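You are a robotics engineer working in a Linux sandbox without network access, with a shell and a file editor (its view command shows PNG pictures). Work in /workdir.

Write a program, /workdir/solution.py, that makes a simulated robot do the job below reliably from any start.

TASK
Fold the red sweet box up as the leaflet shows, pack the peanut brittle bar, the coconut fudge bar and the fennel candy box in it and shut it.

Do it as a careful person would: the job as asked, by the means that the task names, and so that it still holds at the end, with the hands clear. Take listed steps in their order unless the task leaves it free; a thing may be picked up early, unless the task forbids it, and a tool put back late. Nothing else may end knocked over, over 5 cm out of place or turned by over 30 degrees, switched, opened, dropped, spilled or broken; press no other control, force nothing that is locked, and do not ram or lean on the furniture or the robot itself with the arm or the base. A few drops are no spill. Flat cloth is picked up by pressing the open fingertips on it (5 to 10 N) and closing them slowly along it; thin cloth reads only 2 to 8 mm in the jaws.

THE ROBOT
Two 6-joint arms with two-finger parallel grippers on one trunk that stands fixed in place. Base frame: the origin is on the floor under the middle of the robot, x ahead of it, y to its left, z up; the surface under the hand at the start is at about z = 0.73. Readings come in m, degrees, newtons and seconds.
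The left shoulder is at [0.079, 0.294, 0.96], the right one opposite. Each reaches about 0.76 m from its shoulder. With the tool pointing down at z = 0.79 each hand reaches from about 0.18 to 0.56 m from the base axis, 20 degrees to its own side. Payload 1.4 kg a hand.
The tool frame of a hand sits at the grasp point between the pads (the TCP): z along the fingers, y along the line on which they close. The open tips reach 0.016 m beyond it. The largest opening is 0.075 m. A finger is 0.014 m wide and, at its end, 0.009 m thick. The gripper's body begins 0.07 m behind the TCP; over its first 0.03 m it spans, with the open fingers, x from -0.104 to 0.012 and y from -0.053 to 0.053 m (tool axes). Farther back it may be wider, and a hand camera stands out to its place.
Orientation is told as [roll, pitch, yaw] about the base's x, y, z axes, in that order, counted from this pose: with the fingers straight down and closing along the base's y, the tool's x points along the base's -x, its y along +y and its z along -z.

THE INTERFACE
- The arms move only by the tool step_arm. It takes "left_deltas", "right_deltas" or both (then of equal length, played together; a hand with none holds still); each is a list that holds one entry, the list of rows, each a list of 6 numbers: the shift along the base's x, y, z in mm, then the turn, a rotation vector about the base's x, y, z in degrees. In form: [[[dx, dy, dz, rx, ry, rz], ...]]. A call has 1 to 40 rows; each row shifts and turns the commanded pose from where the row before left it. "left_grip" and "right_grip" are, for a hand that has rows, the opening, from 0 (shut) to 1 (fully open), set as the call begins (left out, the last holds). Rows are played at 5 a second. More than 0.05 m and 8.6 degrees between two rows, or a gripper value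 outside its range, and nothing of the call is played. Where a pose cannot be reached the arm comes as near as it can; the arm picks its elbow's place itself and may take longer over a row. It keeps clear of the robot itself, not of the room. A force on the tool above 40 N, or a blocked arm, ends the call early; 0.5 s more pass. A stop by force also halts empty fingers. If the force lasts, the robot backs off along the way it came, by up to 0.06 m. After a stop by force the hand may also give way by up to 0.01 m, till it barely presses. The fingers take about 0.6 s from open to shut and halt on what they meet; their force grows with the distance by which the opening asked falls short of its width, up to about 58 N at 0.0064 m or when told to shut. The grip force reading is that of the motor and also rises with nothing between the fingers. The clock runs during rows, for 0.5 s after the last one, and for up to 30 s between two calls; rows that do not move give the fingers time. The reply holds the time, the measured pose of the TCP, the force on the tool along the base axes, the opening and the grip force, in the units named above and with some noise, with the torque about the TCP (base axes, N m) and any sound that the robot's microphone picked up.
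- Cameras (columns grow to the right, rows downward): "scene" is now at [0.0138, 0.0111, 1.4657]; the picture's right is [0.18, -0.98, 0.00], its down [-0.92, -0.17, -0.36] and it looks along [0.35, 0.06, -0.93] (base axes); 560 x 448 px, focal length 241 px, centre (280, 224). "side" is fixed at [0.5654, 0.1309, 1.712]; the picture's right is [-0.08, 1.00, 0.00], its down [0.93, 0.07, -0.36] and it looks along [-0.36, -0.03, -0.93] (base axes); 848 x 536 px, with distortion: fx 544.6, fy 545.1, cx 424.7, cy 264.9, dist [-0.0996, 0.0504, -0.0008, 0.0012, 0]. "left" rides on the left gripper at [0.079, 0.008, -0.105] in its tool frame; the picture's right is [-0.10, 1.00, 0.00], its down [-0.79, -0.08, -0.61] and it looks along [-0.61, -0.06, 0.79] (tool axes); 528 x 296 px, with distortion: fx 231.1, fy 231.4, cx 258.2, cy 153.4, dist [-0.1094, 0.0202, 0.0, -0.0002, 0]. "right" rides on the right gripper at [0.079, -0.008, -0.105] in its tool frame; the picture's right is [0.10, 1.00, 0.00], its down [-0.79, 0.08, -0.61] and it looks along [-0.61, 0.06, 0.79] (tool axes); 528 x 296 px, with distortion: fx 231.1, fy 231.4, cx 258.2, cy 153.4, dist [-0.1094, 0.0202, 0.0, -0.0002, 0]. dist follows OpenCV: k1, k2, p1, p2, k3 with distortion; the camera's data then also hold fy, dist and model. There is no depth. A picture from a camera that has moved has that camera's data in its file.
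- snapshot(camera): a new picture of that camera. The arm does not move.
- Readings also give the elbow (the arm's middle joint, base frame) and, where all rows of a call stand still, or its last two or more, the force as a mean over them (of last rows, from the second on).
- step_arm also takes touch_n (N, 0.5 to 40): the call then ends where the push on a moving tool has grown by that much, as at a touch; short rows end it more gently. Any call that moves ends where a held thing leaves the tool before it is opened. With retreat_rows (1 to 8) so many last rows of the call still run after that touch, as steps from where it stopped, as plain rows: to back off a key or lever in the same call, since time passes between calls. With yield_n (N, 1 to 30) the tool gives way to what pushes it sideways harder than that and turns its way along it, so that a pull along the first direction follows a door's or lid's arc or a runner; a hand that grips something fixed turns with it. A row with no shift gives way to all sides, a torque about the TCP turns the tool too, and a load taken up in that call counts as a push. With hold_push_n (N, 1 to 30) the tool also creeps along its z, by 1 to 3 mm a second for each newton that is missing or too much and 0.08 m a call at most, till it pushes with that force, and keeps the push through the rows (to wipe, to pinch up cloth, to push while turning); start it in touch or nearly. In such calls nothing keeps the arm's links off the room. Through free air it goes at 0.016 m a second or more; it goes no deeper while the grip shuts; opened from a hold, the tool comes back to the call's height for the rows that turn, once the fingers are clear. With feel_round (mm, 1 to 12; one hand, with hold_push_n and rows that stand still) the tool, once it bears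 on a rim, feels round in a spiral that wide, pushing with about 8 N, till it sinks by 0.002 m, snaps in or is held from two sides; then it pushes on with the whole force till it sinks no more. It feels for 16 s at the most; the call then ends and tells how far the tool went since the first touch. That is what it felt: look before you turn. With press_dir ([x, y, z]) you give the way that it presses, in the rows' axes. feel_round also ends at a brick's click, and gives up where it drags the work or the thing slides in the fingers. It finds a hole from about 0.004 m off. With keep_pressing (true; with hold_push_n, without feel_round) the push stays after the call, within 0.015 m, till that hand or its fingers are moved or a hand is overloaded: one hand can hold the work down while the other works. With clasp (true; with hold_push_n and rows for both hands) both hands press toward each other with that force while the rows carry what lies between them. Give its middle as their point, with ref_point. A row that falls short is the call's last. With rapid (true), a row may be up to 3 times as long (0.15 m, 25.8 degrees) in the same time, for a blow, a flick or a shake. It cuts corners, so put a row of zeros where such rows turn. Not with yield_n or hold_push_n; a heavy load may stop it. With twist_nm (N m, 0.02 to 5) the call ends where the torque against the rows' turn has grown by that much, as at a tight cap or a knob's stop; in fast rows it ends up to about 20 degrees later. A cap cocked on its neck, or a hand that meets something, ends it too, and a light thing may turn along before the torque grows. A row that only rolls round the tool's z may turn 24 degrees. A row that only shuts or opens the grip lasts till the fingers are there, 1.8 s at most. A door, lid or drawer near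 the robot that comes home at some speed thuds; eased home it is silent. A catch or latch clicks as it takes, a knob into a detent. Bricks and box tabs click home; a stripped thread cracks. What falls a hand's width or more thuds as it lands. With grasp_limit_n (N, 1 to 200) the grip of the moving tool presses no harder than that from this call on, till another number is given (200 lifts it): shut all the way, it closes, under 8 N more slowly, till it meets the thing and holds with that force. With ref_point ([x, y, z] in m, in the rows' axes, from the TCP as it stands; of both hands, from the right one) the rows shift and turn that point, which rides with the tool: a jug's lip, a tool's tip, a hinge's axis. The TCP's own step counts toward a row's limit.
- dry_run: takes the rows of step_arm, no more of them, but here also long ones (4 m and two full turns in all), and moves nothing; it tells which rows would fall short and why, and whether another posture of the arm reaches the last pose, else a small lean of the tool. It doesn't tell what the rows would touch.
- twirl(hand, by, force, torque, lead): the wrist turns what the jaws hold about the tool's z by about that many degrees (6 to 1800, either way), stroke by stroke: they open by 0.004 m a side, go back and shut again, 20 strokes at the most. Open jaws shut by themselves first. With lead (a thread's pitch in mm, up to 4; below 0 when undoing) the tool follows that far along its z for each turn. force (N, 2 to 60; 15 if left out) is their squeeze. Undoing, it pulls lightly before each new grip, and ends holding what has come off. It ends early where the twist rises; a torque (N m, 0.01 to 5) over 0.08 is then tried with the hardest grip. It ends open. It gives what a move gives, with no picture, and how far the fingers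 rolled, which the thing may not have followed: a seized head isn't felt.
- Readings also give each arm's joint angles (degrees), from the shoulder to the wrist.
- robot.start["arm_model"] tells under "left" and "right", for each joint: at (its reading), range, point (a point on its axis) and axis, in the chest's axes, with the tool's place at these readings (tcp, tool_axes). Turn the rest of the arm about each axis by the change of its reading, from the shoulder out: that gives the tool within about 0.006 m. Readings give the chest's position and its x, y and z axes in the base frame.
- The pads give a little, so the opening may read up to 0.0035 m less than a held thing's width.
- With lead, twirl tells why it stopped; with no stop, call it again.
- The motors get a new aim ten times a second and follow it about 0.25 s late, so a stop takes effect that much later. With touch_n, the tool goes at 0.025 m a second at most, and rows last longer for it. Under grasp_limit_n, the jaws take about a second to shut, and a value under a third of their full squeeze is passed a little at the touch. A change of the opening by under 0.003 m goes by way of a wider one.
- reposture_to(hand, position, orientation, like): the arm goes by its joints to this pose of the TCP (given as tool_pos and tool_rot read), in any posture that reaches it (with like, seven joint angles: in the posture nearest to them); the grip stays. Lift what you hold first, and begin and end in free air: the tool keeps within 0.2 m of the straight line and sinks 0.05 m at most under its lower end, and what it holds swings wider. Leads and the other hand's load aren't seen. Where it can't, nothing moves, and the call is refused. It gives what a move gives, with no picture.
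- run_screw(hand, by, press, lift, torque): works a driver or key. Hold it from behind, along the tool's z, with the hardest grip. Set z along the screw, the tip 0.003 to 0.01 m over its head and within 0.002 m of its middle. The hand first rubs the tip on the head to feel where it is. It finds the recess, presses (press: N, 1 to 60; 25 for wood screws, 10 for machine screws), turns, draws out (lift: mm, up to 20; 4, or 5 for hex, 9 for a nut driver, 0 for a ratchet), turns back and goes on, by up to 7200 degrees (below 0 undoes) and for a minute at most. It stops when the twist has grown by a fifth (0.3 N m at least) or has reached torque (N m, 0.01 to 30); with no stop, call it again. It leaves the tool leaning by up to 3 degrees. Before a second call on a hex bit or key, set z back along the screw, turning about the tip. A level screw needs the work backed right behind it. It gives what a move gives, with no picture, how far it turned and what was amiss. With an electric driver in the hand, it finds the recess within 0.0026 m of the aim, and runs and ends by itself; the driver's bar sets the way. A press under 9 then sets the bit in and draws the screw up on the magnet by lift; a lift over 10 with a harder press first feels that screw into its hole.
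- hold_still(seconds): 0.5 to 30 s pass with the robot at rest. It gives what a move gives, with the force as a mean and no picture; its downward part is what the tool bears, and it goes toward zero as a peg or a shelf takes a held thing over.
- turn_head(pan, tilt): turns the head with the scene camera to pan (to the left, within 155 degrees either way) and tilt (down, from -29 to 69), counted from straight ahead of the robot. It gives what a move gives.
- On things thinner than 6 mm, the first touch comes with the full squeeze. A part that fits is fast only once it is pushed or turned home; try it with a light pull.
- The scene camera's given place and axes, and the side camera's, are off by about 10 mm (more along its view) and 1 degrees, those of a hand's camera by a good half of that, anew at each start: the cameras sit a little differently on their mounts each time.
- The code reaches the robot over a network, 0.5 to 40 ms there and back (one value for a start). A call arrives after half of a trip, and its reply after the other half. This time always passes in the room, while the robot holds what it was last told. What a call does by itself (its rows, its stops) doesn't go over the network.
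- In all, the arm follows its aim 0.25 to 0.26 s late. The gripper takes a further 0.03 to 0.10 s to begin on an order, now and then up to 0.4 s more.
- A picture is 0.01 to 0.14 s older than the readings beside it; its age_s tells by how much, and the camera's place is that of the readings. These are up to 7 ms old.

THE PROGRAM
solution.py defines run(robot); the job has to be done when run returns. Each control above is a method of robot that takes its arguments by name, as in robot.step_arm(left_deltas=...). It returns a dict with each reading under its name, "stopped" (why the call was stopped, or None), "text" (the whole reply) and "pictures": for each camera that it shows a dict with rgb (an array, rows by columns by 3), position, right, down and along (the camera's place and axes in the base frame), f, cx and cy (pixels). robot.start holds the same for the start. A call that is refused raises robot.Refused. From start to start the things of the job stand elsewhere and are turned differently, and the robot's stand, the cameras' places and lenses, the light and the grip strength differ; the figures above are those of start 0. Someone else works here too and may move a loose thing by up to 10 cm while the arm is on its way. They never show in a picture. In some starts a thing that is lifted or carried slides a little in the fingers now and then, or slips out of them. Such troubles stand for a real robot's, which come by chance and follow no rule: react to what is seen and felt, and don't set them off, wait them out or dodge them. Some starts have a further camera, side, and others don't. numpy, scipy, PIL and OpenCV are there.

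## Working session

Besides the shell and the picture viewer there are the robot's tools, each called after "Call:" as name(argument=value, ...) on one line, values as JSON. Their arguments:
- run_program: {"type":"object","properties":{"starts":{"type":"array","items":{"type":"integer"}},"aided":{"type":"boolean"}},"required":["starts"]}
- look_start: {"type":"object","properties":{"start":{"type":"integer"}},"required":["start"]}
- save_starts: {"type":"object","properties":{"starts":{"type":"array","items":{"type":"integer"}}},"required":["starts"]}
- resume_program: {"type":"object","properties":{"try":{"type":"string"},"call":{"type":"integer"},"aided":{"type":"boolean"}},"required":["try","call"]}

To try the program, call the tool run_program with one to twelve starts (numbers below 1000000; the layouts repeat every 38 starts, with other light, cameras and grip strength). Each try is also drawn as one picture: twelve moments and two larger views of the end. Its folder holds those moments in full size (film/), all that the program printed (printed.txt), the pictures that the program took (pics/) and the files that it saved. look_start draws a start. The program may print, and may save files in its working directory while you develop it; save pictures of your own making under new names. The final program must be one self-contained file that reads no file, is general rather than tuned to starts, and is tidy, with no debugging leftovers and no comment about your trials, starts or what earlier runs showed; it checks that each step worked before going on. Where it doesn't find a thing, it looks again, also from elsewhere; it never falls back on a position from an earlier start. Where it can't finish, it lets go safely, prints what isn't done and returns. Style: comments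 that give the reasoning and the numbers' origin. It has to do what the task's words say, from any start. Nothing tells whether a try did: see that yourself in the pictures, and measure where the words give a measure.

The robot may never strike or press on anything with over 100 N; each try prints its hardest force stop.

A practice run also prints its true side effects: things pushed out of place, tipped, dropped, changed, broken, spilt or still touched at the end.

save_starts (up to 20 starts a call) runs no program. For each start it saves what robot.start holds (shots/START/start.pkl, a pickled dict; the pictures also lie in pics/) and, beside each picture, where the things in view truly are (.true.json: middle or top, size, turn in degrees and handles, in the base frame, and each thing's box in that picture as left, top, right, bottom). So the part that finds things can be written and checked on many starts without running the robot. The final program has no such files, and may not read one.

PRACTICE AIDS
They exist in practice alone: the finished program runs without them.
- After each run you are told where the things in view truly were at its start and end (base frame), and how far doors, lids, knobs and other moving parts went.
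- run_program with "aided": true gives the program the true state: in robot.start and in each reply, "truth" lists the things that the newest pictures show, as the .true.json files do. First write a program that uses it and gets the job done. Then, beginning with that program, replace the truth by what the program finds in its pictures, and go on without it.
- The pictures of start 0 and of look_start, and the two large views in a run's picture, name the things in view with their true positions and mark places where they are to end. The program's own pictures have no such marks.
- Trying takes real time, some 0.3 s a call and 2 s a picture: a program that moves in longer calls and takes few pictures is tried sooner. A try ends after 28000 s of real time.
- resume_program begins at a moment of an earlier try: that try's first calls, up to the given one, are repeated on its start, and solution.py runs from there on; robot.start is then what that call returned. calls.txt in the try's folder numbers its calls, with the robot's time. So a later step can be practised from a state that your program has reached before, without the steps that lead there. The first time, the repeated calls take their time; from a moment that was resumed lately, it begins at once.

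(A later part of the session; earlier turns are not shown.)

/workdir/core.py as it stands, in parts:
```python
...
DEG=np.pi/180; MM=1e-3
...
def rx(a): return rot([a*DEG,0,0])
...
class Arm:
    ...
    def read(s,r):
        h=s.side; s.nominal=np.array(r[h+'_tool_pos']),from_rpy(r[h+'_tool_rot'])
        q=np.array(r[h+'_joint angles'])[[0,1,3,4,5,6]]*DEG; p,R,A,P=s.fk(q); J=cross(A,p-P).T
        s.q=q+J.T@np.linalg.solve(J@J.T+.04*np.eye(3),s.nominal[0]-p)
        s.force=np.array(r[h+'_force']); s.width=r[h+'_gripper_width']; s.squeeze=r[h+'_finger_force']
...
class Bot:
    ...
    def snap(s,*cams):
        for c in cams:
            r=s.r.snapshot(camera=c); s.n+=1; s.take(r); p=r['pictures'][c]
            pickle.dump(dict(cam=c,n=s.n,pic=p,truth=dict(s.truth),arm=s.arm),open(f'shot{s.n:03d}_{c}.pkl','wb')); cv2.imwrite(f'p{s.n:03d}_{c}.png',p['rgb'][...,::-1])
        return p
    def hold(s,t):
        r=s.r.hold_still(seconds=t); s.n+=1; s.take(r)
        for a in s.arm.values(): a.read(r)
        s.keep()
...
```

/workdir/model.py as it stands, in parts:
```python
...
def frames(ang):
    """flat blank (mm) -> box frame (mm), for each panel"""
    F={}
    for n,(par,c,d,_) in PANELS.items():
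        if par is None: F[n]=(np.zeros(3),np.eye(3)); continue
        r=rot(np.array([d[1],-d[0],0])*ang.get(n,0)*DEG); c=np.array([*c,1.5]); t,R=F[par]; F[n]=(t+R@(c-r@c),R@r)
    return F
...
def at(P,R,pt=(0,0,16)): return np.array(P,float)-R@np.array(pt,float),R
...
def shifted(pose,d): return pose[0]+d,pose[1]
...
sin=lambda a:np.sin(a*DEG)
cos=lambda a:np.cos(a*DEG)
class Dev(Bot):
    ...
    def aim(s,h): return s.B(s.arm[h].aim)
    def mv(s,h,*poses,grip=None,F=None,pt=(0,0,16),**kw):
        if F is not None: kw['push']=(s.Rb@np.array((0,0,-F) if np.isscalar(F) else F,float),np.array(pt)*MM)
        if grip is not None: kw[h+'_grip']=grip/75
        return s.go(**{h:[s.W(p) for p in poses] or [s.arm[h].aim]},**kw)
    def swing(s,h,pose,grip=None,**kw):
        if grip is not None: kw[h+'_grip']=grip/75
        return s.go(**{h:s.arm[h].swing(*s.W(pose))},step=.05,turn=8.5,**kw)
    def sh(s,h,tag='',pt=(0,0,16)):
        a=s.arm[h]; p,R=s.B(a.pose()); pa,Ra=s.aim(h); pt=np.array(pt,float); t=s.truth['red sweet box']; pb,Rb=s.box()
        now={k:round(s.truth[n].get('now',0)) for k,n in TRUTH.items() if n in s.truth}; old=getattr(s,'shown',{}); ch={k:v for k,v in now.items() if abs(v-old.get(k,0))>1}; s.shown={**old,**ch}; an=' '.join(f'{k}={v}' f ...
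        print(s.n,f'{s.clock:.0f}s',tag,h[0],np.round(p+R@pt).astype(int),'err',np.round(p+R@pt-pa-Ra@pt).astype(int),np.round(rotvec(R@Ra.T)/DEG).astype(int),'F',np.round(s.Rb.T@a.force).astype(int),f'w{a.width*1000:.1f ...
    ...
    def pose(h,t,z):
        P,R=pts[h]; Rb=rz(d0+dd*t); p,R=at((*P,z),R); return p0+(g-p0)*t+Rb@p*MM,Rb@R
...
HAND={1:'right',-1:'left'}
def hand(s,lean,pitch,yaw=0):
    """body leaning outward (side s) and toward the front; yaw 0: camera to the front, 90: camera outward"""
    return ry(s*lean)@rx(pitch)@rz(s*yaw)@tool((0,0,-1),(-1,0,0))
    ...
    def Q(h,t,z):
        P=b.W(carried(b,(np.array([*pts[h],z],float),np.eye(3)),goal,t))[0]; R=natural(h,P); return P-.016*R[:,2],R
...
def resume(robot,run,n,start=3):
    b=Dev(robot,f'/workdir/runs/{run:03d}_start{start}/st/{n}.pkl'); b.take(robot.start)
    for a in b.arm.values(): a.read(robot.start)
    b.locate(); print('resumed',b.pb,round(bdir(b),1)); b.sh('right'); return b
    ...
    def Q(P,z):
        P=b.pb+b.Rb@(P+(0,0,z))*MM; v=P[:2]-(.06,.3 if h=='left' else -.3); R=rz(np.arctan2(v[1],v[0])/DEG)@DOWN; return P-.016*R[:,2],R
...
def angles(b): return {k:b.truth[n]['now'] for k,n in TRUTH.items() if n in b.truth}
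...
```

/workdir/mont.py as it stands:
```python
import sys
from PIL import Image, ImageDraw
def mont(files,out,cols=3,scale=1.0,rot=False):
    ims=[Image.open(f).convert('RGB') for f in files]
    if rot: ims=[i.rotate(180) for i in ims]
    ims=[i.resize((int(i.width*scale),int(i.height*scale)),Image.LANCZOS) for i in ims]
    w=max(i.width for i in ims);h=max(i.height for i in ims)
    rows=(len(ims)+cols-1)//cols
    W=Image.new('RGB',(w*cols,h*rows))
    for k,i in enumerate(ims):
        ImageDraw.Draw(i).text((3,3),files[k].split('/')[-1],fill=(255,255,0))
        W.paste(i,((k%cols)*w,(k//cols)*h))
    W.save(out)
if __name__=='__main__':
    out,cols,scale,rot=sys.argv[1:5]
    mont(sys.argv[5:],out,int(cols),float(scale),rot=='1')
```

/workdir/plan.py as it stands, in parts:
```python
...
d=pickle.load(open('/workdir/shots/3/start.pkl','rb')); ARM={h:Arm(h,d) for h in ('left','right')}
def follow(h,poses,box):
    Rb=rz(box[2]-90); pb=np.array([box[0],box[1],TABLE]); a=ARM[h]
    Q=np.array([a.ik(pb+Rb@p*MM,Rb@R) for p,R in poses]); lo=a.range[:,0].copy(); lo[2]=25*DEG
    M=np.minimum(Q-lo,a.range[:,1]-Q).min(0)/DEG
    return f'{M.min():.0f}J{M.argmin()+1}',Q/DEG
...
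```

View /workdir/runs/081_start3/film.png

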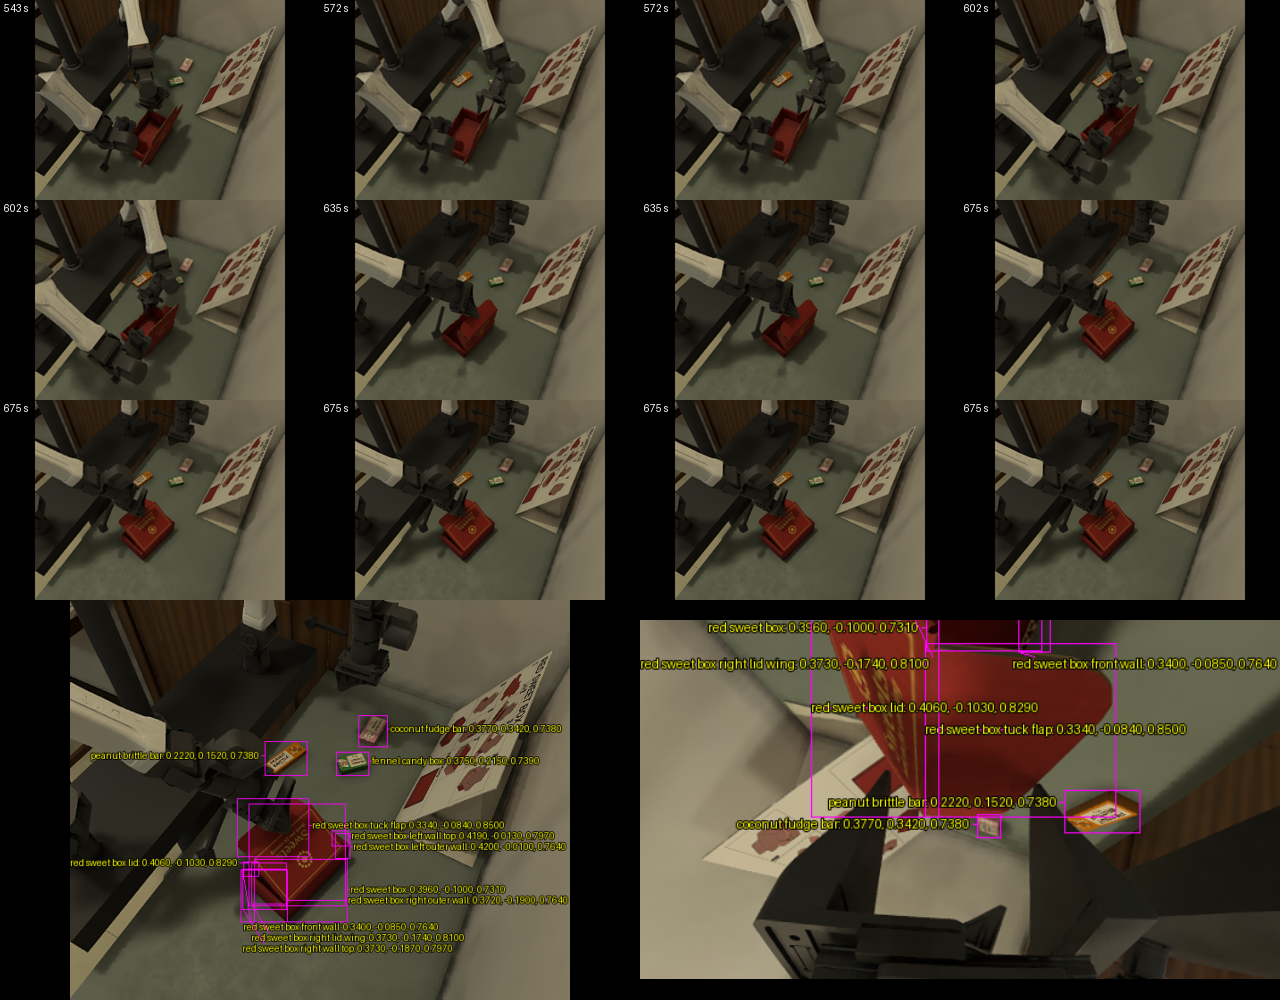

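```bash
cd /workdir; cat >> model.py <<'EOF'
def wedge(s,L,f,rA=34,rB=36,lean=35,back=90):
    F=frames({'back':back,'lid':L,'flap':f}); A=F['flap'][0]+F['flap'][1]@(0,238.5+rA,0); B=F['lid'][0]+F['lid'][1]@(0,238.5-rB,0); d=B-A
    pit=np.arctan2(d[2],d[1])/DEG; return A,B,pit,np.linalg.norm(d)
def shut(b,s,lean=35):
    h=HAND[s]; A0=angles(b); Rh=lambda p:rx(p)@hand(s,lean,0,90); sg=-np.sign(Rh(0)[1,1]); w=56; TA=(6,sg*w/2,16)
    P=lambda L,f:at(wedge(s,L,f)[0],Rh(0),TA)
    p=P(A0['lid'],A0['flap']); b.swing(h,shifted(p,(0,-10,45)),grip=w); b.mv(h,shifted(p,(0,-3,8)),p,step=.015); b.sh(h,'at',TA)
    b.mv(h,P(4,65),P(8,88),F=(0,0,-7),pt=TA,step=.01); b.sh(h,'8 88',TA)
    b.mv(h,P(18,103),P(28,113),F=(0,3,-6),pt=TA,step=.01); b.sh(h,'28 113',TA)
    def G(L):
        A,B,pit,w=wedge(s,L,114); return at((A+B)/2,Rh(pit),(6,0,16))
    b.mv(h,G(30),grip=0,grasp_limit_n=16,F=(0,0,-6),step=.003,wait=5); b.sh(h,'wedge',(6,0,16))
    for L0,L1 in ((30,45),(45,58),(58,70)):
        b.mv(h,*[G(L) for L in np.linspace(L0,L1,4)[1:]],F=(0,0,-6),step=.01); b.sh(h,f'L {L1}',(6,0,16))
    w=b.arm[h].width*1000; p,R=b.B(b.arm[h].pose()); Q=p+R@(6,-sg*w/2,16); TB=(6,-sg*37.5,16)
    b.mv(h,at(Q,Rh(20),(6,-sg*(w/2+6),16)),grip=w+12,F=4,step=.004); b.sh(h,'ease',(6,-sg*(w/2+6),16))
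    b.mv(h,at(Q,Rh(0),TB),grip=75,F=4,pt=TB,step=.008); b.sh(h,'open',TB)
    b.mv(h,at((0,-22,80),Rh(0),TB),at((0,-24,68),Rh(0),TB),F=12,pt=TB,step=.005); b.sh(h,'down',TB); b.hold(8); b.sh(h,'held',TB)
    b.mv(h,shifted(b.aim(h),(0,-5,70)),F=0,step=.015); b.sh(h,'free',TB); b.hold(10); b.sh(h); print({k:round(v,1) for k,v in angles(b).items()})
EOF
cat > solution.py <<'EOF'
import sys; sys.path.insert(0,'/workdir')
from model import *
@guard
def run(robot):
    b=resume(robot,81,340)
    shut(b,1); b.snap('side','scene')
EOF
python3 -c "
from plan import *
for L in (30,45,58,70):
    A,B,pit,w=wedge(1,L,114); p=at((A+B)/2,rx(pit)@hand(1,35,0,90),(6,0,16)); print(L,A,B,pit,w,follow('right',[p],(.39,-.09,-13))[0])
"
```

```text
30 [  0.   -19.55 139.01] [  0.    20.95 135.21] -5.363393118399801 40.67534337592282 53J4
45 [  0.   -35.69 116.2 ] [  0.     4.41 123.01] 9.636606881600258 40.67534337592283 48J3
58 [  0.   -44.49  93.62] [  0.    -6.95 109.28] 22.636606881600194 40.675343375922814 35J3
70 [  0.   -47.91  71.51] [  0.   -14.44  94.63] 34.63660688160028 40.67534337592284 24J3
```

Call:
resume_program(try="runs/081_start3", call=340, aided=true)

```text
start 3: the program ran to its end; ended at 678 s after 16 calls; force stops 0; side effects: sweet box flap is still touched; picture: runs/082_start3/film.png
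truly, at the start (base frame, m): red sweet box middle [0.414, -0.085, 0.731], turned -94.0 degrees; peanut brittle bar middle [0.222, 0.152, 0.738], turned 72.0 degrees; red sweet box inside top [0.418, -0.085, 0.733], turned -94.0 degrees; coconut fudge bar middle [0.377, 0.342, 0.738], turned -89.0 degrees; fennel candy box middle [0.375, 0.215, 0.739], turned -135.0 degrees; red sweet box front wall middle [0.323, -0.079, 0.731], turned to 0.0 degrees (shut 90.0, open 0.0); red sweet box right front ear middle [0.316, -0.195, 0.731], turned to -0.0 degrees (shut 90.0, open 0.0); red sweet box left front ear middle [0.332, 0.037, 0.731], turned to -0.0 degrees (shut 90.0, open 0.0); red sweet box right outer wall middle [0.405, -0.211, 0.731], turned to -0.0 degrees (shut 90.0, open 0.0); red sweet box left outer wall middle [0.422, 0.041, 0.731], turned to -0.0 degrees (shut 90.0, open 0.0); red sweet box right wall top middle [0.403, -0.246, 0.731], turned to 0.0 degrees (shut 90.0, open 0.0); red sweet box back wall middle [0.505, -0.091, 0.731], turned to -0.0 degrees (shut 90.0, open 0.0); red sweet box left wall top middle [0.425, 0.077, 0.731], turned to 0.0 degrees (shut 90.0, open 0.0); red sweet box right inner wall middle [0.4, -0.282, 0.731], turned to 0.0 degrees (shut 90.0, open 0.0); red sweet box right back ear middle [0.496, -0.207, 0.731], turned to 0.0 degrees (shut 90.0, open 0.0); red sweet box left back ear middle [0.512, 0.025, 0.731], turned to 0.0 degrees (shut 90.0, open 0.0)
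truly, at the end (base frame, m): red sweet box middle [0.317, -0.071, 0.732], turned -105.0 degrees; peanut brittle bar middle [0.222, 0.152, 0.738], turned 72.0 degrees; red sweet box inside top [0.321, -0.072, 0.733], turned -105.0 degrees; coconut fudge bar middle [0.377, 0.342, 0.738], turned -89.0 degrees; fennel candy box middle [0.375, 0.215, 0.739], turned -135.0 degrees; red sweet box tuck flap middle [0.315, -0.071, 0.92], turned to 42.6 degrees (shut 90.0, open 0.0); red sweet box lid middle [0.356, -0.081, 0.851], turned to 16.2 degrees (shut 90.0, open 0.0); red sweet box right lid wing middle [0.314, -0.15, 0.845], turned to 100.7 degrees (shut 90.0, open 0.0); red sweet box left lid wing middle [0.354, -0.001, 0.845], turned to 100.5 degrees (shut 90.0, open 0.0); red sweet box right wall top middle [0.293, -0.158, 0.797], turned to 83.1 degrees (shut 90.0, open 0.0); red sweet box back wall middle [0.373, -0.086, 0.764], turned to 91.1 degrees (shut 90.0, open 0.0); red sweet box left wall top middle [0.34, 0.016, 0.797], turned to 82.3 degrees (shut 90.0, open 0.0); red sweet box front wall middle [0.26, -0.056, 0.764], turned to 91.1 degrees (shut 90.0, open 0.0); red sweet box right inner wall middle [0.294, -0.154, 0.765], turned to 96.3 degrees (shut 90.0, open 0.0); red sweet box right outer wall middle [0.293, -0.161, 0.764], turned to 89.6 degrees (shut 90.0, open 0.0); red sweet box right back ear middle [0.324, -0.166, 0.762], turned to 89.6 degrees (shut 90.0, open 0.0)
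truly, parts that move: red sweet box front wall turns from 90 (shut) to 0 (open) degrees: 0 at the start, 0 to 91.2 on the way, 91.1 at the end; red sweet box right front ear turns from 90 (shut) to 0 (open) degrees: -0 at the start, -0 to -0 on the way, -0 at the end; red sweet box left front ear turns from 90 (shut) to 0 (open) degrees: -0 at the start, -0 to -0 on the way, -0 at the end; red sweet box right outer wall turns from 90 (shut) to 0 (open) degrees: -0 at the start, -0 to 89.6 on the way, 89.6 at the end; red sweet box left outer wall turns from 90 (shut) to 0 (open) degrees: -0 at the start, -0 to 89.6 on the way, 89.6 at the end; red sweet box right wall top turns from 90 (shut) to 0 (open) degrees: 0 at the start, 0 to 83.1 on the way, 83.1 at the end; red sweet box back wall turns from 90 (shut) to 0 (open) degrees: -0 at the start, -0 to 91.2 on the way, 91.1 at the end; red sweet box left wall top turns from 90 (shut) to 0 (open) degrees: 0 at the start, 0 to 82.3 on the way, 82.3 at the end
resumed [ 0.39 -0.09  0.73] -13.0
340 637s  r [ 32  26 239] err [ 0 -2  1] [0 0 0] F [-3  2  0] w34.1/0 lid=0 flap=47 | box [0 0 1] 0.0 0
342 641s at r [  1  32 203] err [ 1 -1 -2] [-1 -1  0] F [-1 -1  2] w55.9/0  | box [0 0 1] 0.0 0
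343 643s 8 88 r [  6  25 176] err [ 6 16 -2] [ 3 -1 -1] F [0 4 8] w56.3/0  | box [ 0 -1  3] 0.0 1
344 644s 28 113 r [  1  47 162] err [ 1 65 20] [14  1 -3] F [1 5 8] w56.1/2  | box [-2 -1  9] -0.0 8
345 647s wedge r [  6  29 138] err [ 6 28  1] [ 6 -2 -1] F [ 3 -1  6] w47.6/12 lid=5 flap=54 | box [ -4 -13   1] -2.0 0
346 648s L 45 r [  5   6 131] err [ 5 22 12] [ 5 -1 -2] F [ 0  3 10] w47.1/12 back=91 lid=14 | box [ -4 -13   1] -2.0 0
347 649s L 58 r [  2  -7 120] err [ 2 19 19] [ 5 -1 -2] F [ 3 -2 14] w47.2/12 lid=28 | box [ -5 -13   2] -2.0 1
348 650s L 70 r [  0  -7 104] err [ 0 24 21] [ 7  0 -2] F [ 1 -1 13] w47.8/15 lid=53 | box [ -7 -11  12] -2.4 11
349 653s ease r [  1  17 123] err [1 6 3] [ 2 -1 -1] F [ 1 -1  2] w59.8/3 lid=33 flap=46 | box [-8 -4  1] -1.9 0
350 654s open r [  5  25 121] err [ 5 15  1] [ 2 -1 -1] F [ 2 -2  5] w74.8/0 lid=24 flap=44 | box [-7 -8  1] -1.0 0
351 657s down r [-5 27 97] err [-5 51 29] [12  1 -2] F [ 7  0 23] w74.9/0 flap=74 | box [-13 -11   2] -3.0 0
352 666s held r [-5 27 97] err [-5 51 29] [12  1 -2] F [ 6  1 23] w74.9/1  | box [-13 -11   2] -3.0 0
353 668s free r [  2 -29 137] err [ 2  0 -1] [ 0 -1 -1] F [ 0  0 -4] w74.8/0 lid=16 flap=44 | box [ -2 -77   2] -2.0 0
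354 678s  r [ -4 -66 141] err [ 1  1 -1] [ 0 -1 -1] F [ 1  0 -2] w74.8/0  | box [ -2 -77   2] -2.0 0
{'front': 91.1, 'back': 91.1, 'lid': 16.2, 'flap': 42.6, 'fearR': 89.5, 'bearR': 89.6, 'outerR': 89.6, 'topR': 83.1, 'innerR': 96.3, 'wingR': 100.7, 'fearL': 89.5, 'bearL': 89.5, 'outerL': 89.6, 'topL': 82.3, 'innerL': 97.0, 'wingL': 100.5}
```

```bash
cd /workdir; ls runs/082_start3/film; cat runs/082_start3/calls.txt | tail -18 | cut -c1-200; python3 mont.py v/m.png 3 1 0 $(ls runs/082_start3/film/* | tail -9)
```

```text
00_610s.png
01_610s.png
02_643s.png
03_643s.png
04_643s.png
05_678s.png
06_678s.png
07_678s.png
08_678s.png
09_678s.png
10_678s.png
11_678s.png
339 636.0 s step_arm
340 637.0 s step_arm
341 639.8 s step_arm
342 641.2 s step_arm
343 642.6 s step_arm
344 644.4 s step_arm
345 646.8 s step_arm
346 648.0 s step_arm
347 649.1 s step_arm
348 650.3 s step_arm
349 652.7 s step_arm
350 653.9 s step_arm
351 657.3 s step_arm
352 665.9 s hold_still
353 667.5 s step_arm
354 678.0 s hold_still
355 678.0 s snapshot
356 678.1 s snapshot
```

View /workdir/v/m.png

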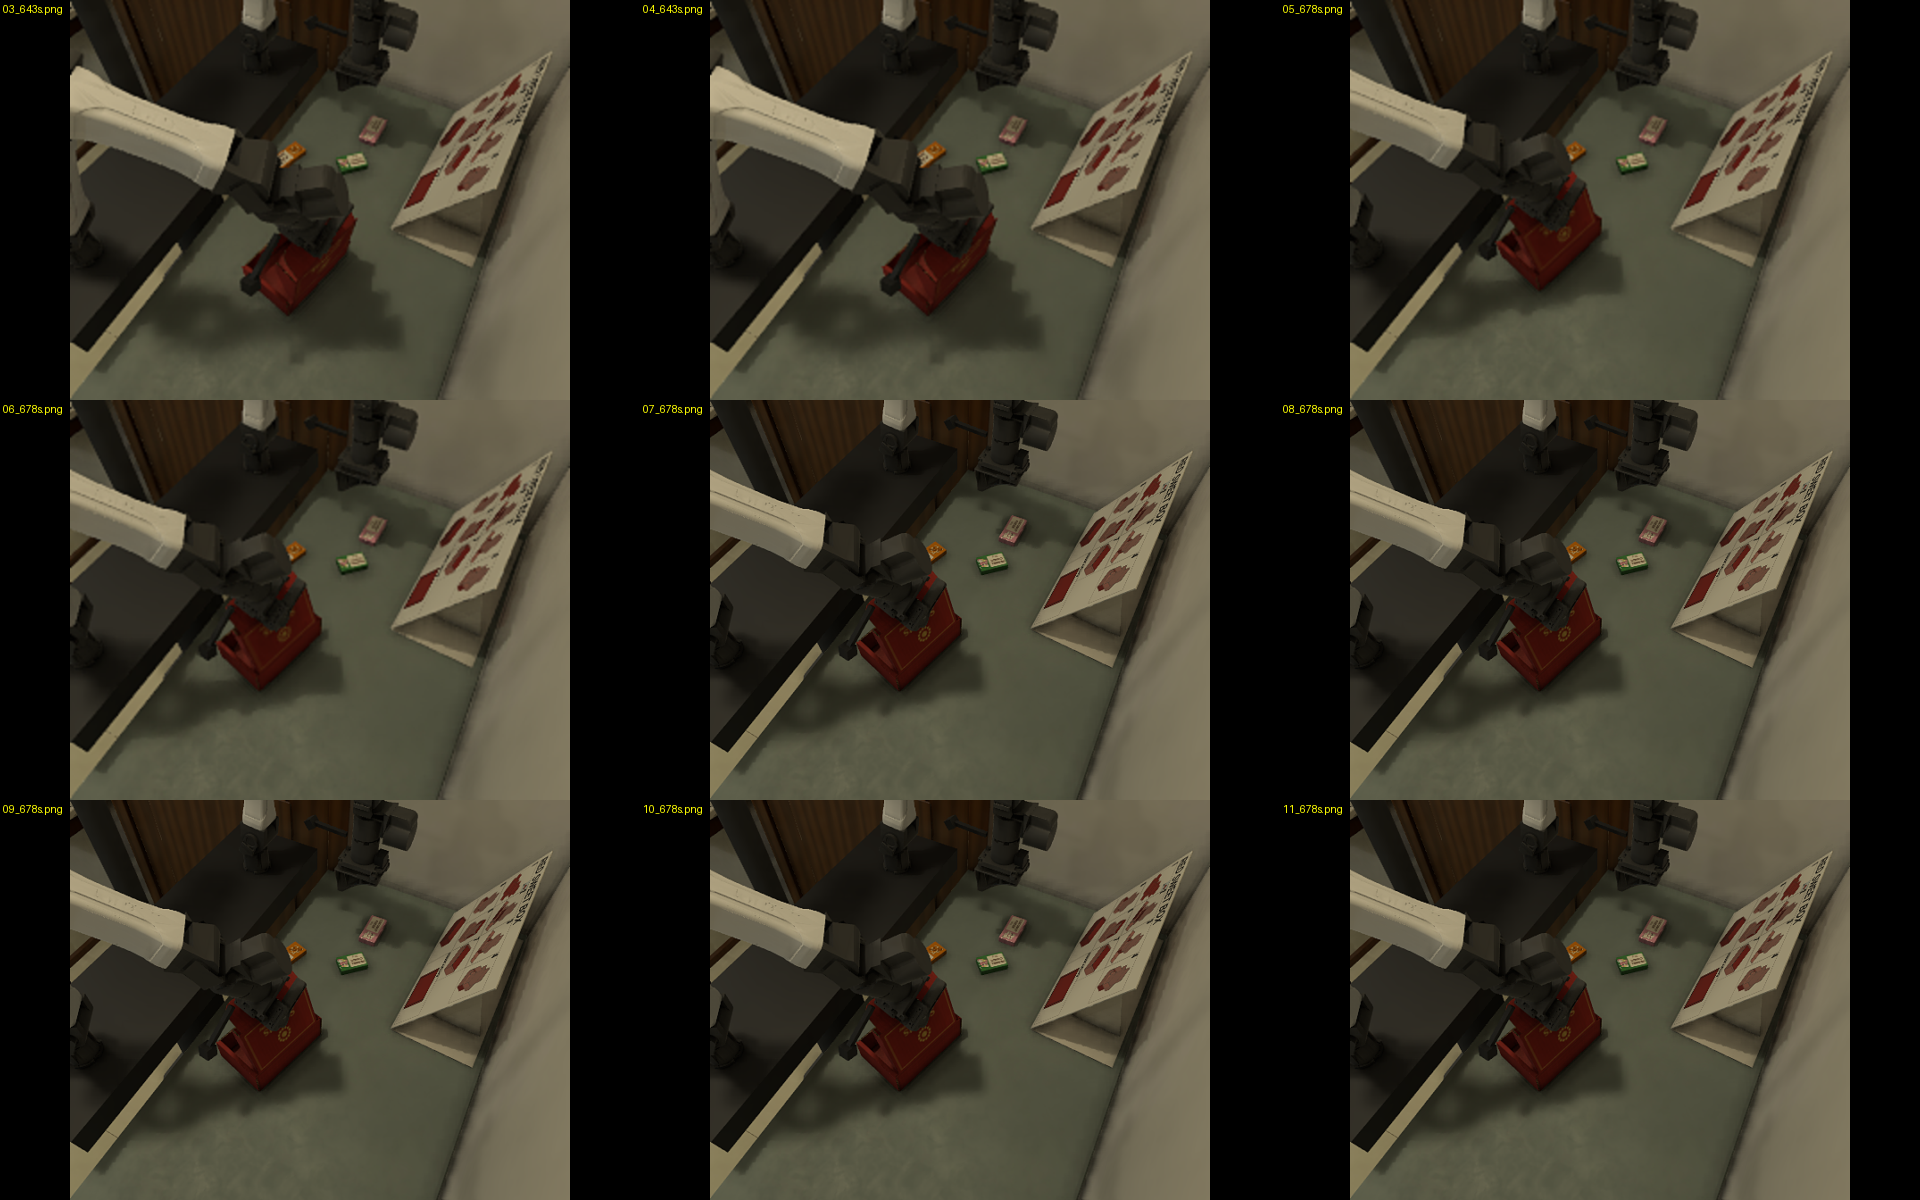

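```bash
cd /workdir; python3 - <<'EOF'
s=open('model.py').read()
s=s.replace("P=lambda L,f:at(wedge(s,L,f)[0],Rh(0),TA)\n    p=P(A0['lid'],A0['flap']);","P=lambda L,f,k=90:at(wedge(s,L,f,back=k)[0],Rh(0),TA); print(A0['back'])\n    p=shifted(P(A0['lid'],A0['flap'],A0['back']),(0,4,8));")
s=s.replace("b.mv(h,P(4,65),P(8,88),F=(0,0,-7)","b.mv(h,P(2,65,A0['back']),P(8,88,85),F=(0,0,-7)")
open('model.py','w').write(s)
EOF
```

```text
(no output)
```

Call:
resume_program(try="runs/081_start3", call=340, aided=true)

```text
start 3: the program ran to its end; ended at 680 s after 16 calls; force stops 0; side effects: sweet box flap is still touched; picture: runs/083_start3/film.png
truly, at the start (base frame, m): red sweet box middle [0.414, -0.085, 0.731], turned -94.0 degrees; peanut brittle bar middle [0.222, 0.152, 0.738], turned 72.0 degrees; red sweet box inside top [0.418, -0.085, 0.733], turned -94.0 degrees; coconut fudge bar middle [0.377, 0.342, 0.738], turned -89.0 degrees; fennel candy box middle [0.375, 0.215, 0.739], turned -135.0 degrees; red sweet box front wall middle [0.323, -0.079, 0.731], turned to 0.0 degrees (shut 90.0, open 0.0); red sweet box right front ear middle [0.316, -0.195, 0.731], turned to -0.0 degrees (shut 90.0, open 0.0); red sweet box left front ear middle [0.332, 0.037, 0.731], turned to -0.0 degrees (shut 90.0, open 0.0); red sweet box right outer wall middle [0.405, -0.211, 0.731], turned to -0.0 degrees (shut 90.0, open 0.0); red sweet box left outer wall middle [0.422, 0.041, 0.731], turned to -0.0 degrees (shut 90.0, open 0.0); red sweet box right wall top middle [0.403, -0.246, 0.731], turned to 0.0 degrees (shut 90.0, open 0.0); red sweet box back wall middle [0.505, -0.091, 0.731], turned to -0.0 degrees (shut 90.0, open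 0.0); red sweet box left wall top middle [0.425, 0.077, 0.731], turned to 0.0 degrees (shut 90.0, open 0.0); red sweet box right inner wall middle [0.4, -0.282, 0.731], turned to 0.0 degrees (shut 90.0, open 0.0); red sweet box right back ear middle [0.496, -0.207, 0.731], turned to 0.0 degrees (shut 90.0, open 0.0); red sweet box left back ear middle [0.512, 0.025, 0.731], turned to 0.0 degrees (shut 90.0, open 0.0)
truly, at the end (base frame, m): red sweet box middle [0.314, -0.073, 0.733], turned -104.0 degrees; peanut brittle bar middle [0.222, 0.152, 0.738], turned 72.0 degrees; red sweet box inside top [0.318, -0.074, 0.734], turned -104.0 degrees; coconut fudge bar middle [0.377, 0.342, 0.738], turned -89.0 degrees; fennel candy box middle [0.375, 0.215, 0.739], turned -135.0 degrees; red sweet box tuck flap middle [0.319, -0.074, 0.914], turned to 64.8 degrees (shut 90.0, open 0.0); red sweet box lid middle [0.359, -0.084, 0.852], turned to 13.4 degrees (shut 90.0, open 0.0); red sweet box right lid wing middle [0.318, -0.154, 0.848], turned to 100.7 degrees (shut 90.0, open 0.0); red sweet box left lid wing middle [0.355, -0.003, 0.848], turned to 100.5 degrees (shut 90.0, open 0.0); red sweet box right wall top middle [0.294, -0.161, 0.798], turned to 83.1 degrees (shut 90.0, open 0.0); red sweet box left wall top middle [0.338, 0.014, 0.798], turned to 82.3 degrees (shut 90.0, open 0.0); red sweet box back wall middle [0.372, -0.087, 0.764], turned to 91.1 degrees (shut 90.0, open 0.0); red sweet box front wall middle [0.258, -0.059, 0.767], turned to 91.1 degrees (shut 90.0, open 0.0); red sweet box right inner wall middle [0.294, -0.157, 0.767], turned to 96.3 degrees (shut 90.0, open 0.0); red sweet box left inner wall middle [0.336, 0.011, 0.767], turned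 to 97.0 degrees (shut 90.0, open 0.0); red sweet box right outer wall middle [0.292, -0.164, 0.766], turned to 89.6 degrees (shut 90.0, open 0.0)
truly, parts that move: red sweet box front wall turns from 90 (shut) to 0 (open) degrees: 0 at the start, 0 to 91.2 on the way, 91.1 at the end; red sweet box right front ear turns from 90 (shut) to 0 (open) degrees: -0 at the start, -0 to -0 on the way, -0 at the end; red sweet box left front ear turns from 90 (shut) to 0 (open) degrees: -0 at the start, -0 to -0 on the way, -0 at the end; red sweet box right outer wall turns from 90 (shut) to 0 (open) degrees: -0 at the start, -0 to 89.6 on the way, 89.6 at the end; red sweet box left outer wall turns from 90 (shut) to 0 (open) degrees: -0 at the start, -0 to -0 on the way, -0 at the end; red sweet box right wall top turns from 90 (shut) to 0 (open) degrees: 0 at the start, 0 to 83.1 on the way, 83.1 at the end; red sweet box back wall turns from 90 (shut) to 0 (open) degrees: -0 at the start, -0 to 91.2 on the way, 91.1 at the end; red sweet box left wall top turns from 90 (shut) to 0 (open) degrees: 0 at the start, 0 to 82.3 on the way, 82.3 at the end
resumed [ 0.39 -0.09  0.73] -13.0
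340 637s  r [ 32  26 239] err [ 0 -2  1] [0 0 0] F [-3  2  0] w34.1/0 lid=0 flap=47 | box [0 0 1] 0.0 0
84.0
342 642s at r [  1  58 212] err [ 1 -1 -3] [0 0 0] F [ 1 -6  0] w55.9/0  | box [0 0 1] 0.0 0
343 644s 8 88 r [  0  18 173] err [ 0 -7 -8] [-2 -2  0] F [-2  3  5] w55.9/1 lid=14 flap=95 | box [0 0 1] 0.0 0
344 646s 28 113 r [  4   2 138] err [ 4 19 -4] [ 3 -1 -1] F [-3  3  4] w56.3/2 back=89 lid=6 flap=114 | box [0 0 1] 0.0 0
345 648s wedge r [  3  30 139] err [ 3 29  2] [ 6 -1 -1] F [ 2 -1  5] w54.8/11 lid=4 | box [-1 -2  1] -0.7 0
346 649s L 45 r [  1   9 130] err [ 1 25 10] [ 5  0 -2] F [1 4 9] w54.8/11 back=91 lid=16 | box [-2 -4  1] -1.4 0
347 650s L 58 r [ -1  -5 117] err [-1 20 16] [ 5  0 -2] F [1 3 9] w55.0/12 lid=30 | box [-3 -4  1] -1.8 0
348 652s L 70 r [ -6 -13 101] err [-6 18 18] [ 5  1 -2] F [-1  0  9] w55.3/14 lid=43 | box [-8 -1  1] -1.2 0
349 654s ease r [ -4  17 124] err [1 8 5] [ 2  0 -1] F [-2  0  1] w69.9/1 lid=31 flap=72 | box [-10  -7   1] -2.0 0
350 656s open r [ -3  27 124] err [ 2 19  6] [ 4  0 -1] F [ 3 -2  6] w74.9/0 lid=20 flap=68 | box [-10 -10   1] -2.0 0
351 659s down r [-6 23 97] err [-6 47 29] [11  1 -3] F [ 7 -1 24] w75.0/0 lid=25 flap=93 | box [-14 -16   2] -3.0 1
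352 667s held r [-6 23 97] err [-6 47 29] [11  1 -3] F [ 5 -1 25] w75.0/0  | box [-14 -16   2] -2.0 0
353 669s free r [  3 -28 138] err [3 1 0] [ 1 -1  0] F [ 1 -1 -2] w74.9/0 lid=13 flap=65 | box [  1 -80   3] -1.0 1
354 679s  r [ -4 -65 142] err [1 1 1] [ 1 -1  0] F [ 2  0 -1] w74.9/0  | box [  1 -80   3] -1.0 1
{'front': 91.1, 'back': 91.1, 'lid': 13.4, 'flap': 64.8, 'fearR': 89.5, 'bearR': 89.6, 'outerR': 89.6, 'topR': 83.1, 'innerR': 96.3, 'wingR': 100.7, 'fearL': 89.5, 'bearL': 89.5, 'outerL': 89.6, 'topL': 82.3, 'innerL': 97.0, 'wingL': 100.5}
```

```bash
cd /workdir; cat >> model.py <<'EOF'
def shut(b,s,lean=35):
    h=HAND[s]; A0=angles(b); Rh=lambda p:rx(p)@hand(s,lean,0,90); sg=-np.sign(Rh(0)[1,1]); TA=lambda w:(6,sg*w/2,16); k=A0['back']
    P=lambda L,f,k,w,r=33:at(wedge(s,L,f,r,back=k)[0],Rh(0),TA(w))
    p=shifted(P(A0['lid'],A0['flap'],k,54),(0,4,8)); b.swing(h,shifted(p,(0,-5,45)),grip=54); b.mv(h,p,step=.015); b.sh(h,'at',TA(54))
    b.mv(h,P(2,65,k,54),P(8,92,k,54),F=(0,0,-6),pt=TA(54),step=.01); b.sh(h,'8 92',TA(54))
    b.mv(h,P(10,97,86,40,38),grip=40,grasp_limit_n=200,wait=1); b.sh(h,'40',TA(40))
    b.mv(h,P(20,108,90,40,37),P(30,113,90,40,34),F=(0,0,-7),pt=(6,0,16),step=.01); b.sh(h,'30 113',TA(40))
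    def G(L):
        A,B,pit,w=wedge(s,L,114); return at((A+B)/2,Rh(pit),(6,0,16))
    b.mv(h,G(32),grip=0,grasp_limit_n=16,F=(0,0,-6),step=.003,wait=5); b.sh(h,'wedge',(6,0,16))
    for L0,L1 in ((32,45),(45,58),(58,70)):
        b.mv(h,*[G(L) for L in np.linspace(L0,L1,4)[1:]],F=(0,0,-5),step=.01); b.sh(h,f'L {L1}',(6,0,16))
    w=b.arm[h].width*1000; p,R=b.B(b.arm[h].pose()); Q=p+R@(6,-sg*w/2,16); TB=(6,-sg*37.5,16)
    b.mv(h,at(Q,Rh(20),(6,-sg*(w/2+6),16)),grip=w+12,F=4,step=.004); b.sh(h,'ease',(6,-sg*(w/2+6),16))
    b.mv(h,at(Q,Rh(0),TB),grip=75,F=4,pt=TB,step=.008); b.sh(h,'open',TB)
    b.mv(h,at((0,-22,80),Rh(0),TB),at((0,-24,68),Rh(0),TB),F=12,pt=TB,step=.005); b.sh(h,'down',TB); b.hold(8); b.sh(h,'held',TB)
    b.mv(h,shifted(b.aim(h),(0,-5,70)),F=0,step=.015); b.sh(h,'free',TB); b.hold(10); b.sh(h); print({k:round(v,1) for k,v in angles(b).items()})
EOF
```

```text
(no output)
```

Call:
resume_program(try="runs/081_start3", call=340, aided=true)

```text
start 3: the program ran to its end; ended at 680 s after 17 calls; force stops 0; side effects: none; picture: runs/084_start3/film.png
truly, at the start (base frame, m): red sweet box middle [0.414, -0.085, 0.731], turned -94.0 degrees; peanut brittle bar middle [0.222, 0.152, 0.738], turned 72.0 degrees; red sweet box inside top [0.418, -0.085, 0.733], turned -94.0 degrees; coconut fudge bar middle [0.377, 0.342, 0.738], turned -89.0 degrees; fennel candy box middle [0.375, 0.215, 0.739], turned -135.0 degrees; red sweet box front wall middle [0.323, -0.079, 0.731], turned to 0.0 degrees (shut 90.0, open 0.0); red sweet box right front ear middle [0.316, -0.195, 0.731], turned to -0.0 degrees (shut 90.0, open 0.0); red sweet box left front ear middle [0.332, 0.037, 0.731], turned to -0.0 degrees (shut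 90.0, open 0.0); red sweet box right outer wall middle [0.405, -0.211, 0.731], turned to -0.0 degrees (shut 90.0, open 0.0); red sweet box left outer wall middle [0.422, 0.041, 0.731], turned to -0.0 degrees (shut 90.0, open 0.0); red sweet box right wall top middle [0.403, -0.246, 0.731], turned to 0.0 degrees (shut 90.0, open 0.0); red sweet box back wall middle [0.505, -0.091, 0.731], turned to -0.0 degrees (shut 90.0, open 0.0); red sweet box left wall top middle [0.425, 0.077, 0.731], turned to 0.0 degrees (shut 90.0, open 0.0); red sweet box right inner wall middle [0.4, -0.282, 0.731], turned to 0.0 degrees (shut 90.0, open 0.0); red sweet box right back ear middle [0.496, -0.207, 0.731], turned to 0.0 degrees (shut 90.0, open 0.0); red sweet box left back ear middle [0.512, 0.025, 0.731], turned to 0.0 degrees (shut 90.0, open 0.0)
truly, at the end (base frame, m): red sweet box middle [0.423, -0.106, 0.731], turned -97.0 degrees; peanut brittle bar middle [0.222, 0.152, 0.738], turned 72.0 degrees; red sweet box inside top [0.426, -0.107, 0.733], turned -97.0 degrees; coconut fudge bar middle [0.377, 0.342, 0.738], turned -89.0 degrees; fennel candy box middle [0.375, 0.215, 0.739], turned -135.0 degrees; red sweet box tuck flap middle [0.367, -0.099, 0.765], turned to 89.4 degrees (shut 90.0, open 0.0); red sweet box front wall middle [0.364, -0.098, 0.764], turned to 89.3 degrees (shut 90.0, open 0.0); red sweet box lid middle [0.423, -0.106, 0.795], turned to 90.3 degrees (shut 90.0, open 0.0); red sweet box left wall top middle [0.434, -0.017, 0.797], turned to 82.4 degrees (shut 90.0, open 0.0); red sweet box left lid wing middle [0.433, -0.029, 0.771], turned to 100.5 degrees (shut 90.0, open 0.0); red sweet box right wall top middle [0.411, -0.196, 0.797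], turned to 83.0 degrees (shut 90.0, open 0.0); red sweet box left inner wall middle [0.434, -0.02, 0.765], turned to 96.9 degrees (shut 90.0, open 0.0); red sweet box left outer wall middle [0.435, -0.013, 0.764], turned to 89.6 degrees (shut 90.0, open 0.0); red sweet box right lid wing middle [0.413, -0.183, 0.771], turned to 100.6 degrees (shut 90.0, open 0.0); red sweet box right inner wall middle [0.411, -0.192, 0.765], turned to 96.3 degrees (shut 90.0, open 0.0); red sweet box right outer wall middle [0.41, -0.199, 0.764], turned to 89.6 degrees (shut 90.0, open 0.0)
truly, parts that move: red sweet box front wall turns from 90 (shut) to 0 (open) degrees: 0 at the start, 0 to 91.2 on the way, 89.3 at the end; red sweet box right front ear turns from 90 (shut) to 0 (open) degrees: -0 at the start, -0 to -0 on the way, -0 at the end; red sweet box left front ear turns from 90 (shut) to 0 (open) degrees: -0 at the start, -0 to 89.5 on the way, 89.5 at the end; red sweet box right outer wall turns from 90 (shut) to 0 (open) degrees: -0 at the start, -0 to 89.6 on the way, 89.6 at the end; red sweet box left outer wall turns from 90 (shut) to 0 (open) degrees: -0 at the start, -0 to 89.6 on the way, 89.6 at the end; red sweet box right wall top turns from 90 (shut) to 0 (open) degrees: 0 at the start, 0 to 83.1 on the way, 83 at the end; red sweet box back wall turns from 90 (shut) to 0 (open) degrees: -0 at the start, -0 to 91.2 on the way, 91.2 at the end; red sweet box left wall top turns from 90 (shut) to 0 (open) degrees: 0 at the start, 0 to 82.4 on the way, 82.4 at the end
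resumed [ 0.39 -0.09  0.73] -13.0
340 637s  r [ 32  26 239] err [ 0 -2  1] [0 0 0] F [-3  2  0] w34.1/0 lid=0 flap=47 | box [0 0 1] 0.0 0
342 642s at r [  1  59 215] err [1 0 1] [0 0 0] F [-1 -1  2] w53.9/0  | box [0 0 1] 0.0 0
343 644s 8 92 r [  3  21 171] err [ 3 -7 -9] [-2 -2  0] F [-1  2  4] w53.9/1 lid=14 flap=99 | box [0 0 1] 0.0 0
344 645s 40 r [  2  10 166] err [ 2 -4 -7] [-1 -1  0] F [-3  5  6] w40.0/0 back=88 flap=103 | box [0 0 1] 0.0 0
345 646s 30 113 r [  3 -34 131] err [  3 -14  -8] [-3 -2  1] F [-1  2  6] w40.2/3 back=91 lid=40 | box [0 0 1] 0.0 0
346 648s wedge r [  4 -17 125] err [  4 -16 -10] [-4 -1  0] F [ 1 -4  6] w29.3/11 lid=46 flap=115 | box [0 0 1] 0.0 0
347 650s L 45 r [  3 -29 110] err [  3 -13  -9] [-2 -2  1] F [ 0 -1  0] w15.9/3 lid=63 flap=106 | box [-1 11  1] -0.0 0
STOPPED 348 stopped in row 3 (right hand): the held thing left the tool; the commanded pose is now the measured one
348 652s L 58 r [  9 -38  86] err [0 0 0] [0 0 0] F [1 1 0] w0.0/5 lid=80 flap=99 | box [ 2 17  1] 1.0 0
349 653s L 70 r [ 15 -45  62] err [ 15 -13 -21] [-3 -4  0] F [0 1 5] w0.0/5 lid=90 flap=90 | box [ 4 16  1] 2.0 0
350 656s ease r [ 17 -50  56] err [ 2 -5 -6] [-1 -1  0] F [ 1 -2  2] w12.1/1  | box [ 5 19  2] 2.0 0
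351 657s open r [ 29 -58  47] err [ 15 -13 -15] [-3 -3 -1] F [ 2 -3  1] w74.7/0  | box [ 9 34  1] 6.0 0
352 660s down r [ 48 -69  24] err [ 48 -45 -44] [-10 -11  -2] F [ 1 -1  0] w74.7/0  | box [ 9 34  1] 6.0 0
353 668s held r [ 48 -69  23] err [ 48 -45 -45] [-10 -11  -2] F [1 0 1] w74.7/0  | box [ 9 34  1] 6.0 0
354 670s free r [  0 -27 140] err [0 2 2] [ 0 -1 -1] F [-1  1 -3] w74.7/0  | box [ 9 34  1] 5.3 0
355 680s  r [ -6 -64 144] err [-1  2  3] [ 0  0 -1] F [ 0  1 -2] w74.7/0  | box [ 9 34  1] 5.3 0
{'front': 89.3, 'back': 91.2, 'lid': 90.3, 'flap': 89.4, 'fearR': 89.5, 'bearR': 89.6, 'outerR': 89.6, 'topR': 83.0, 'innerR': 96.3, 'wingR': 100.6, 'fearL': 89.5, 'bearL': 89.5, 'outerL': 89.6, 'topL': 82.4, 'innerL': 96.9, 'wingL': 100.5}
```

```bash
cd /workdir; cat >> model.py <<'EOF'
def roof(s,L,f,rA,pit,back=90,lean=35):
    """both fingertips on the roof that lid and flap make"""
    F=frames({'back':back,'lid':L,'flap':f}); A=F['flap'][0]+F['flap'][1]@(0,238.5+rA,0); t,R=F['lid']; d=np.array([0,cos(pit),sin(pit)]); w=(t-A)@R[:,2]/(d@R[:,2])
    return at(A+d*w/2,rx(pit)@hand(s,lean,0,90),(6,0,16)),w
def shut(b,s,lean=35):
    h=HAND[s]; A0=angles(b); Rh=lambda p:rx(p)@hand(s,lean,0,90); sg=-np.sign(Rh(0)[1,1]); TA=lambda w:(6,sg*w/2,16); k=A0['back']
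    P=lambda L,f,k,w,r=33:at(wedge(s,L,f,r,back=k)[0],Rh(0),TA(w))
    p=shifted(P(A0['lid'],A0['flap'],k,54),(0,4,8)); b.swing(h,shifted(p,(0,-5,45)),grip=54); b.mv(h,p,step=.015); b.sh(h,'at',TA(54))
    b.mv(h,P(2,65,k,54),P(6,92,k,54),F=(0,0,-5),pt=TA(54),step=.01); b.sh(h,'6 92',TA(54))
    b.mv(h,P(8,97,k,40,38),grip=40,grasp_limit_n=200,wait=1); b.sh(h,'40',TA(40))
    p,w=roof(s,12,114,42,0,88); b.mv(h,p,F=(0,2.5,-6),pt=(6,0,16),step=.006,wait=3); b.sh(h,f'12 114 {w:.0f}',TA(40))
    for L,r,pit in ((25,42,0),(36,42,0),(46,42,5),(56,41,10),(66,39,14)):
        p,w=roof(s,L,114,r,pit); b.mv(h,p,grip=w,F=(0,2.5,-4),pt=(6,0,16),step=.008); b.sh(h,f'L {L} {w:.0f}',TA(w))
    w=b.arm[h].width*1000; p,R=b.B(b.arm[h].pose()); Q=p+R@(6,-sg*w/2,16); TB=(6,-sg*37.5,16)
    b.mv(h,at(Q,Rh(4),(6,-sg*w/2,16)),F=4,pt=TB,step=.004); b.sh(h,'ease',(6,-sg*w/2,16))
    b.mv(h,at(Q,Rh(0),TB),grip=75,F=4,pt=TB,step=.004); b.sh(h,'open',TB)
    b.mv(h,at((0,Q[1]-3,68),Rh(0),TB),F=10,pt=TB,step=.005); b.sh(h,'down',TB); b.hold(8); b.sh(h,'held',TB)
    b.mv(h,shifted(b.aim(h),(0,-5,70)),F=0,step=.015); b.sh(h,'free',TB); b.hold(10); b.sh(h); print({k:round(v,1) for k,v in angles(b).items()})
EOF
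```

```text
(no output)
```

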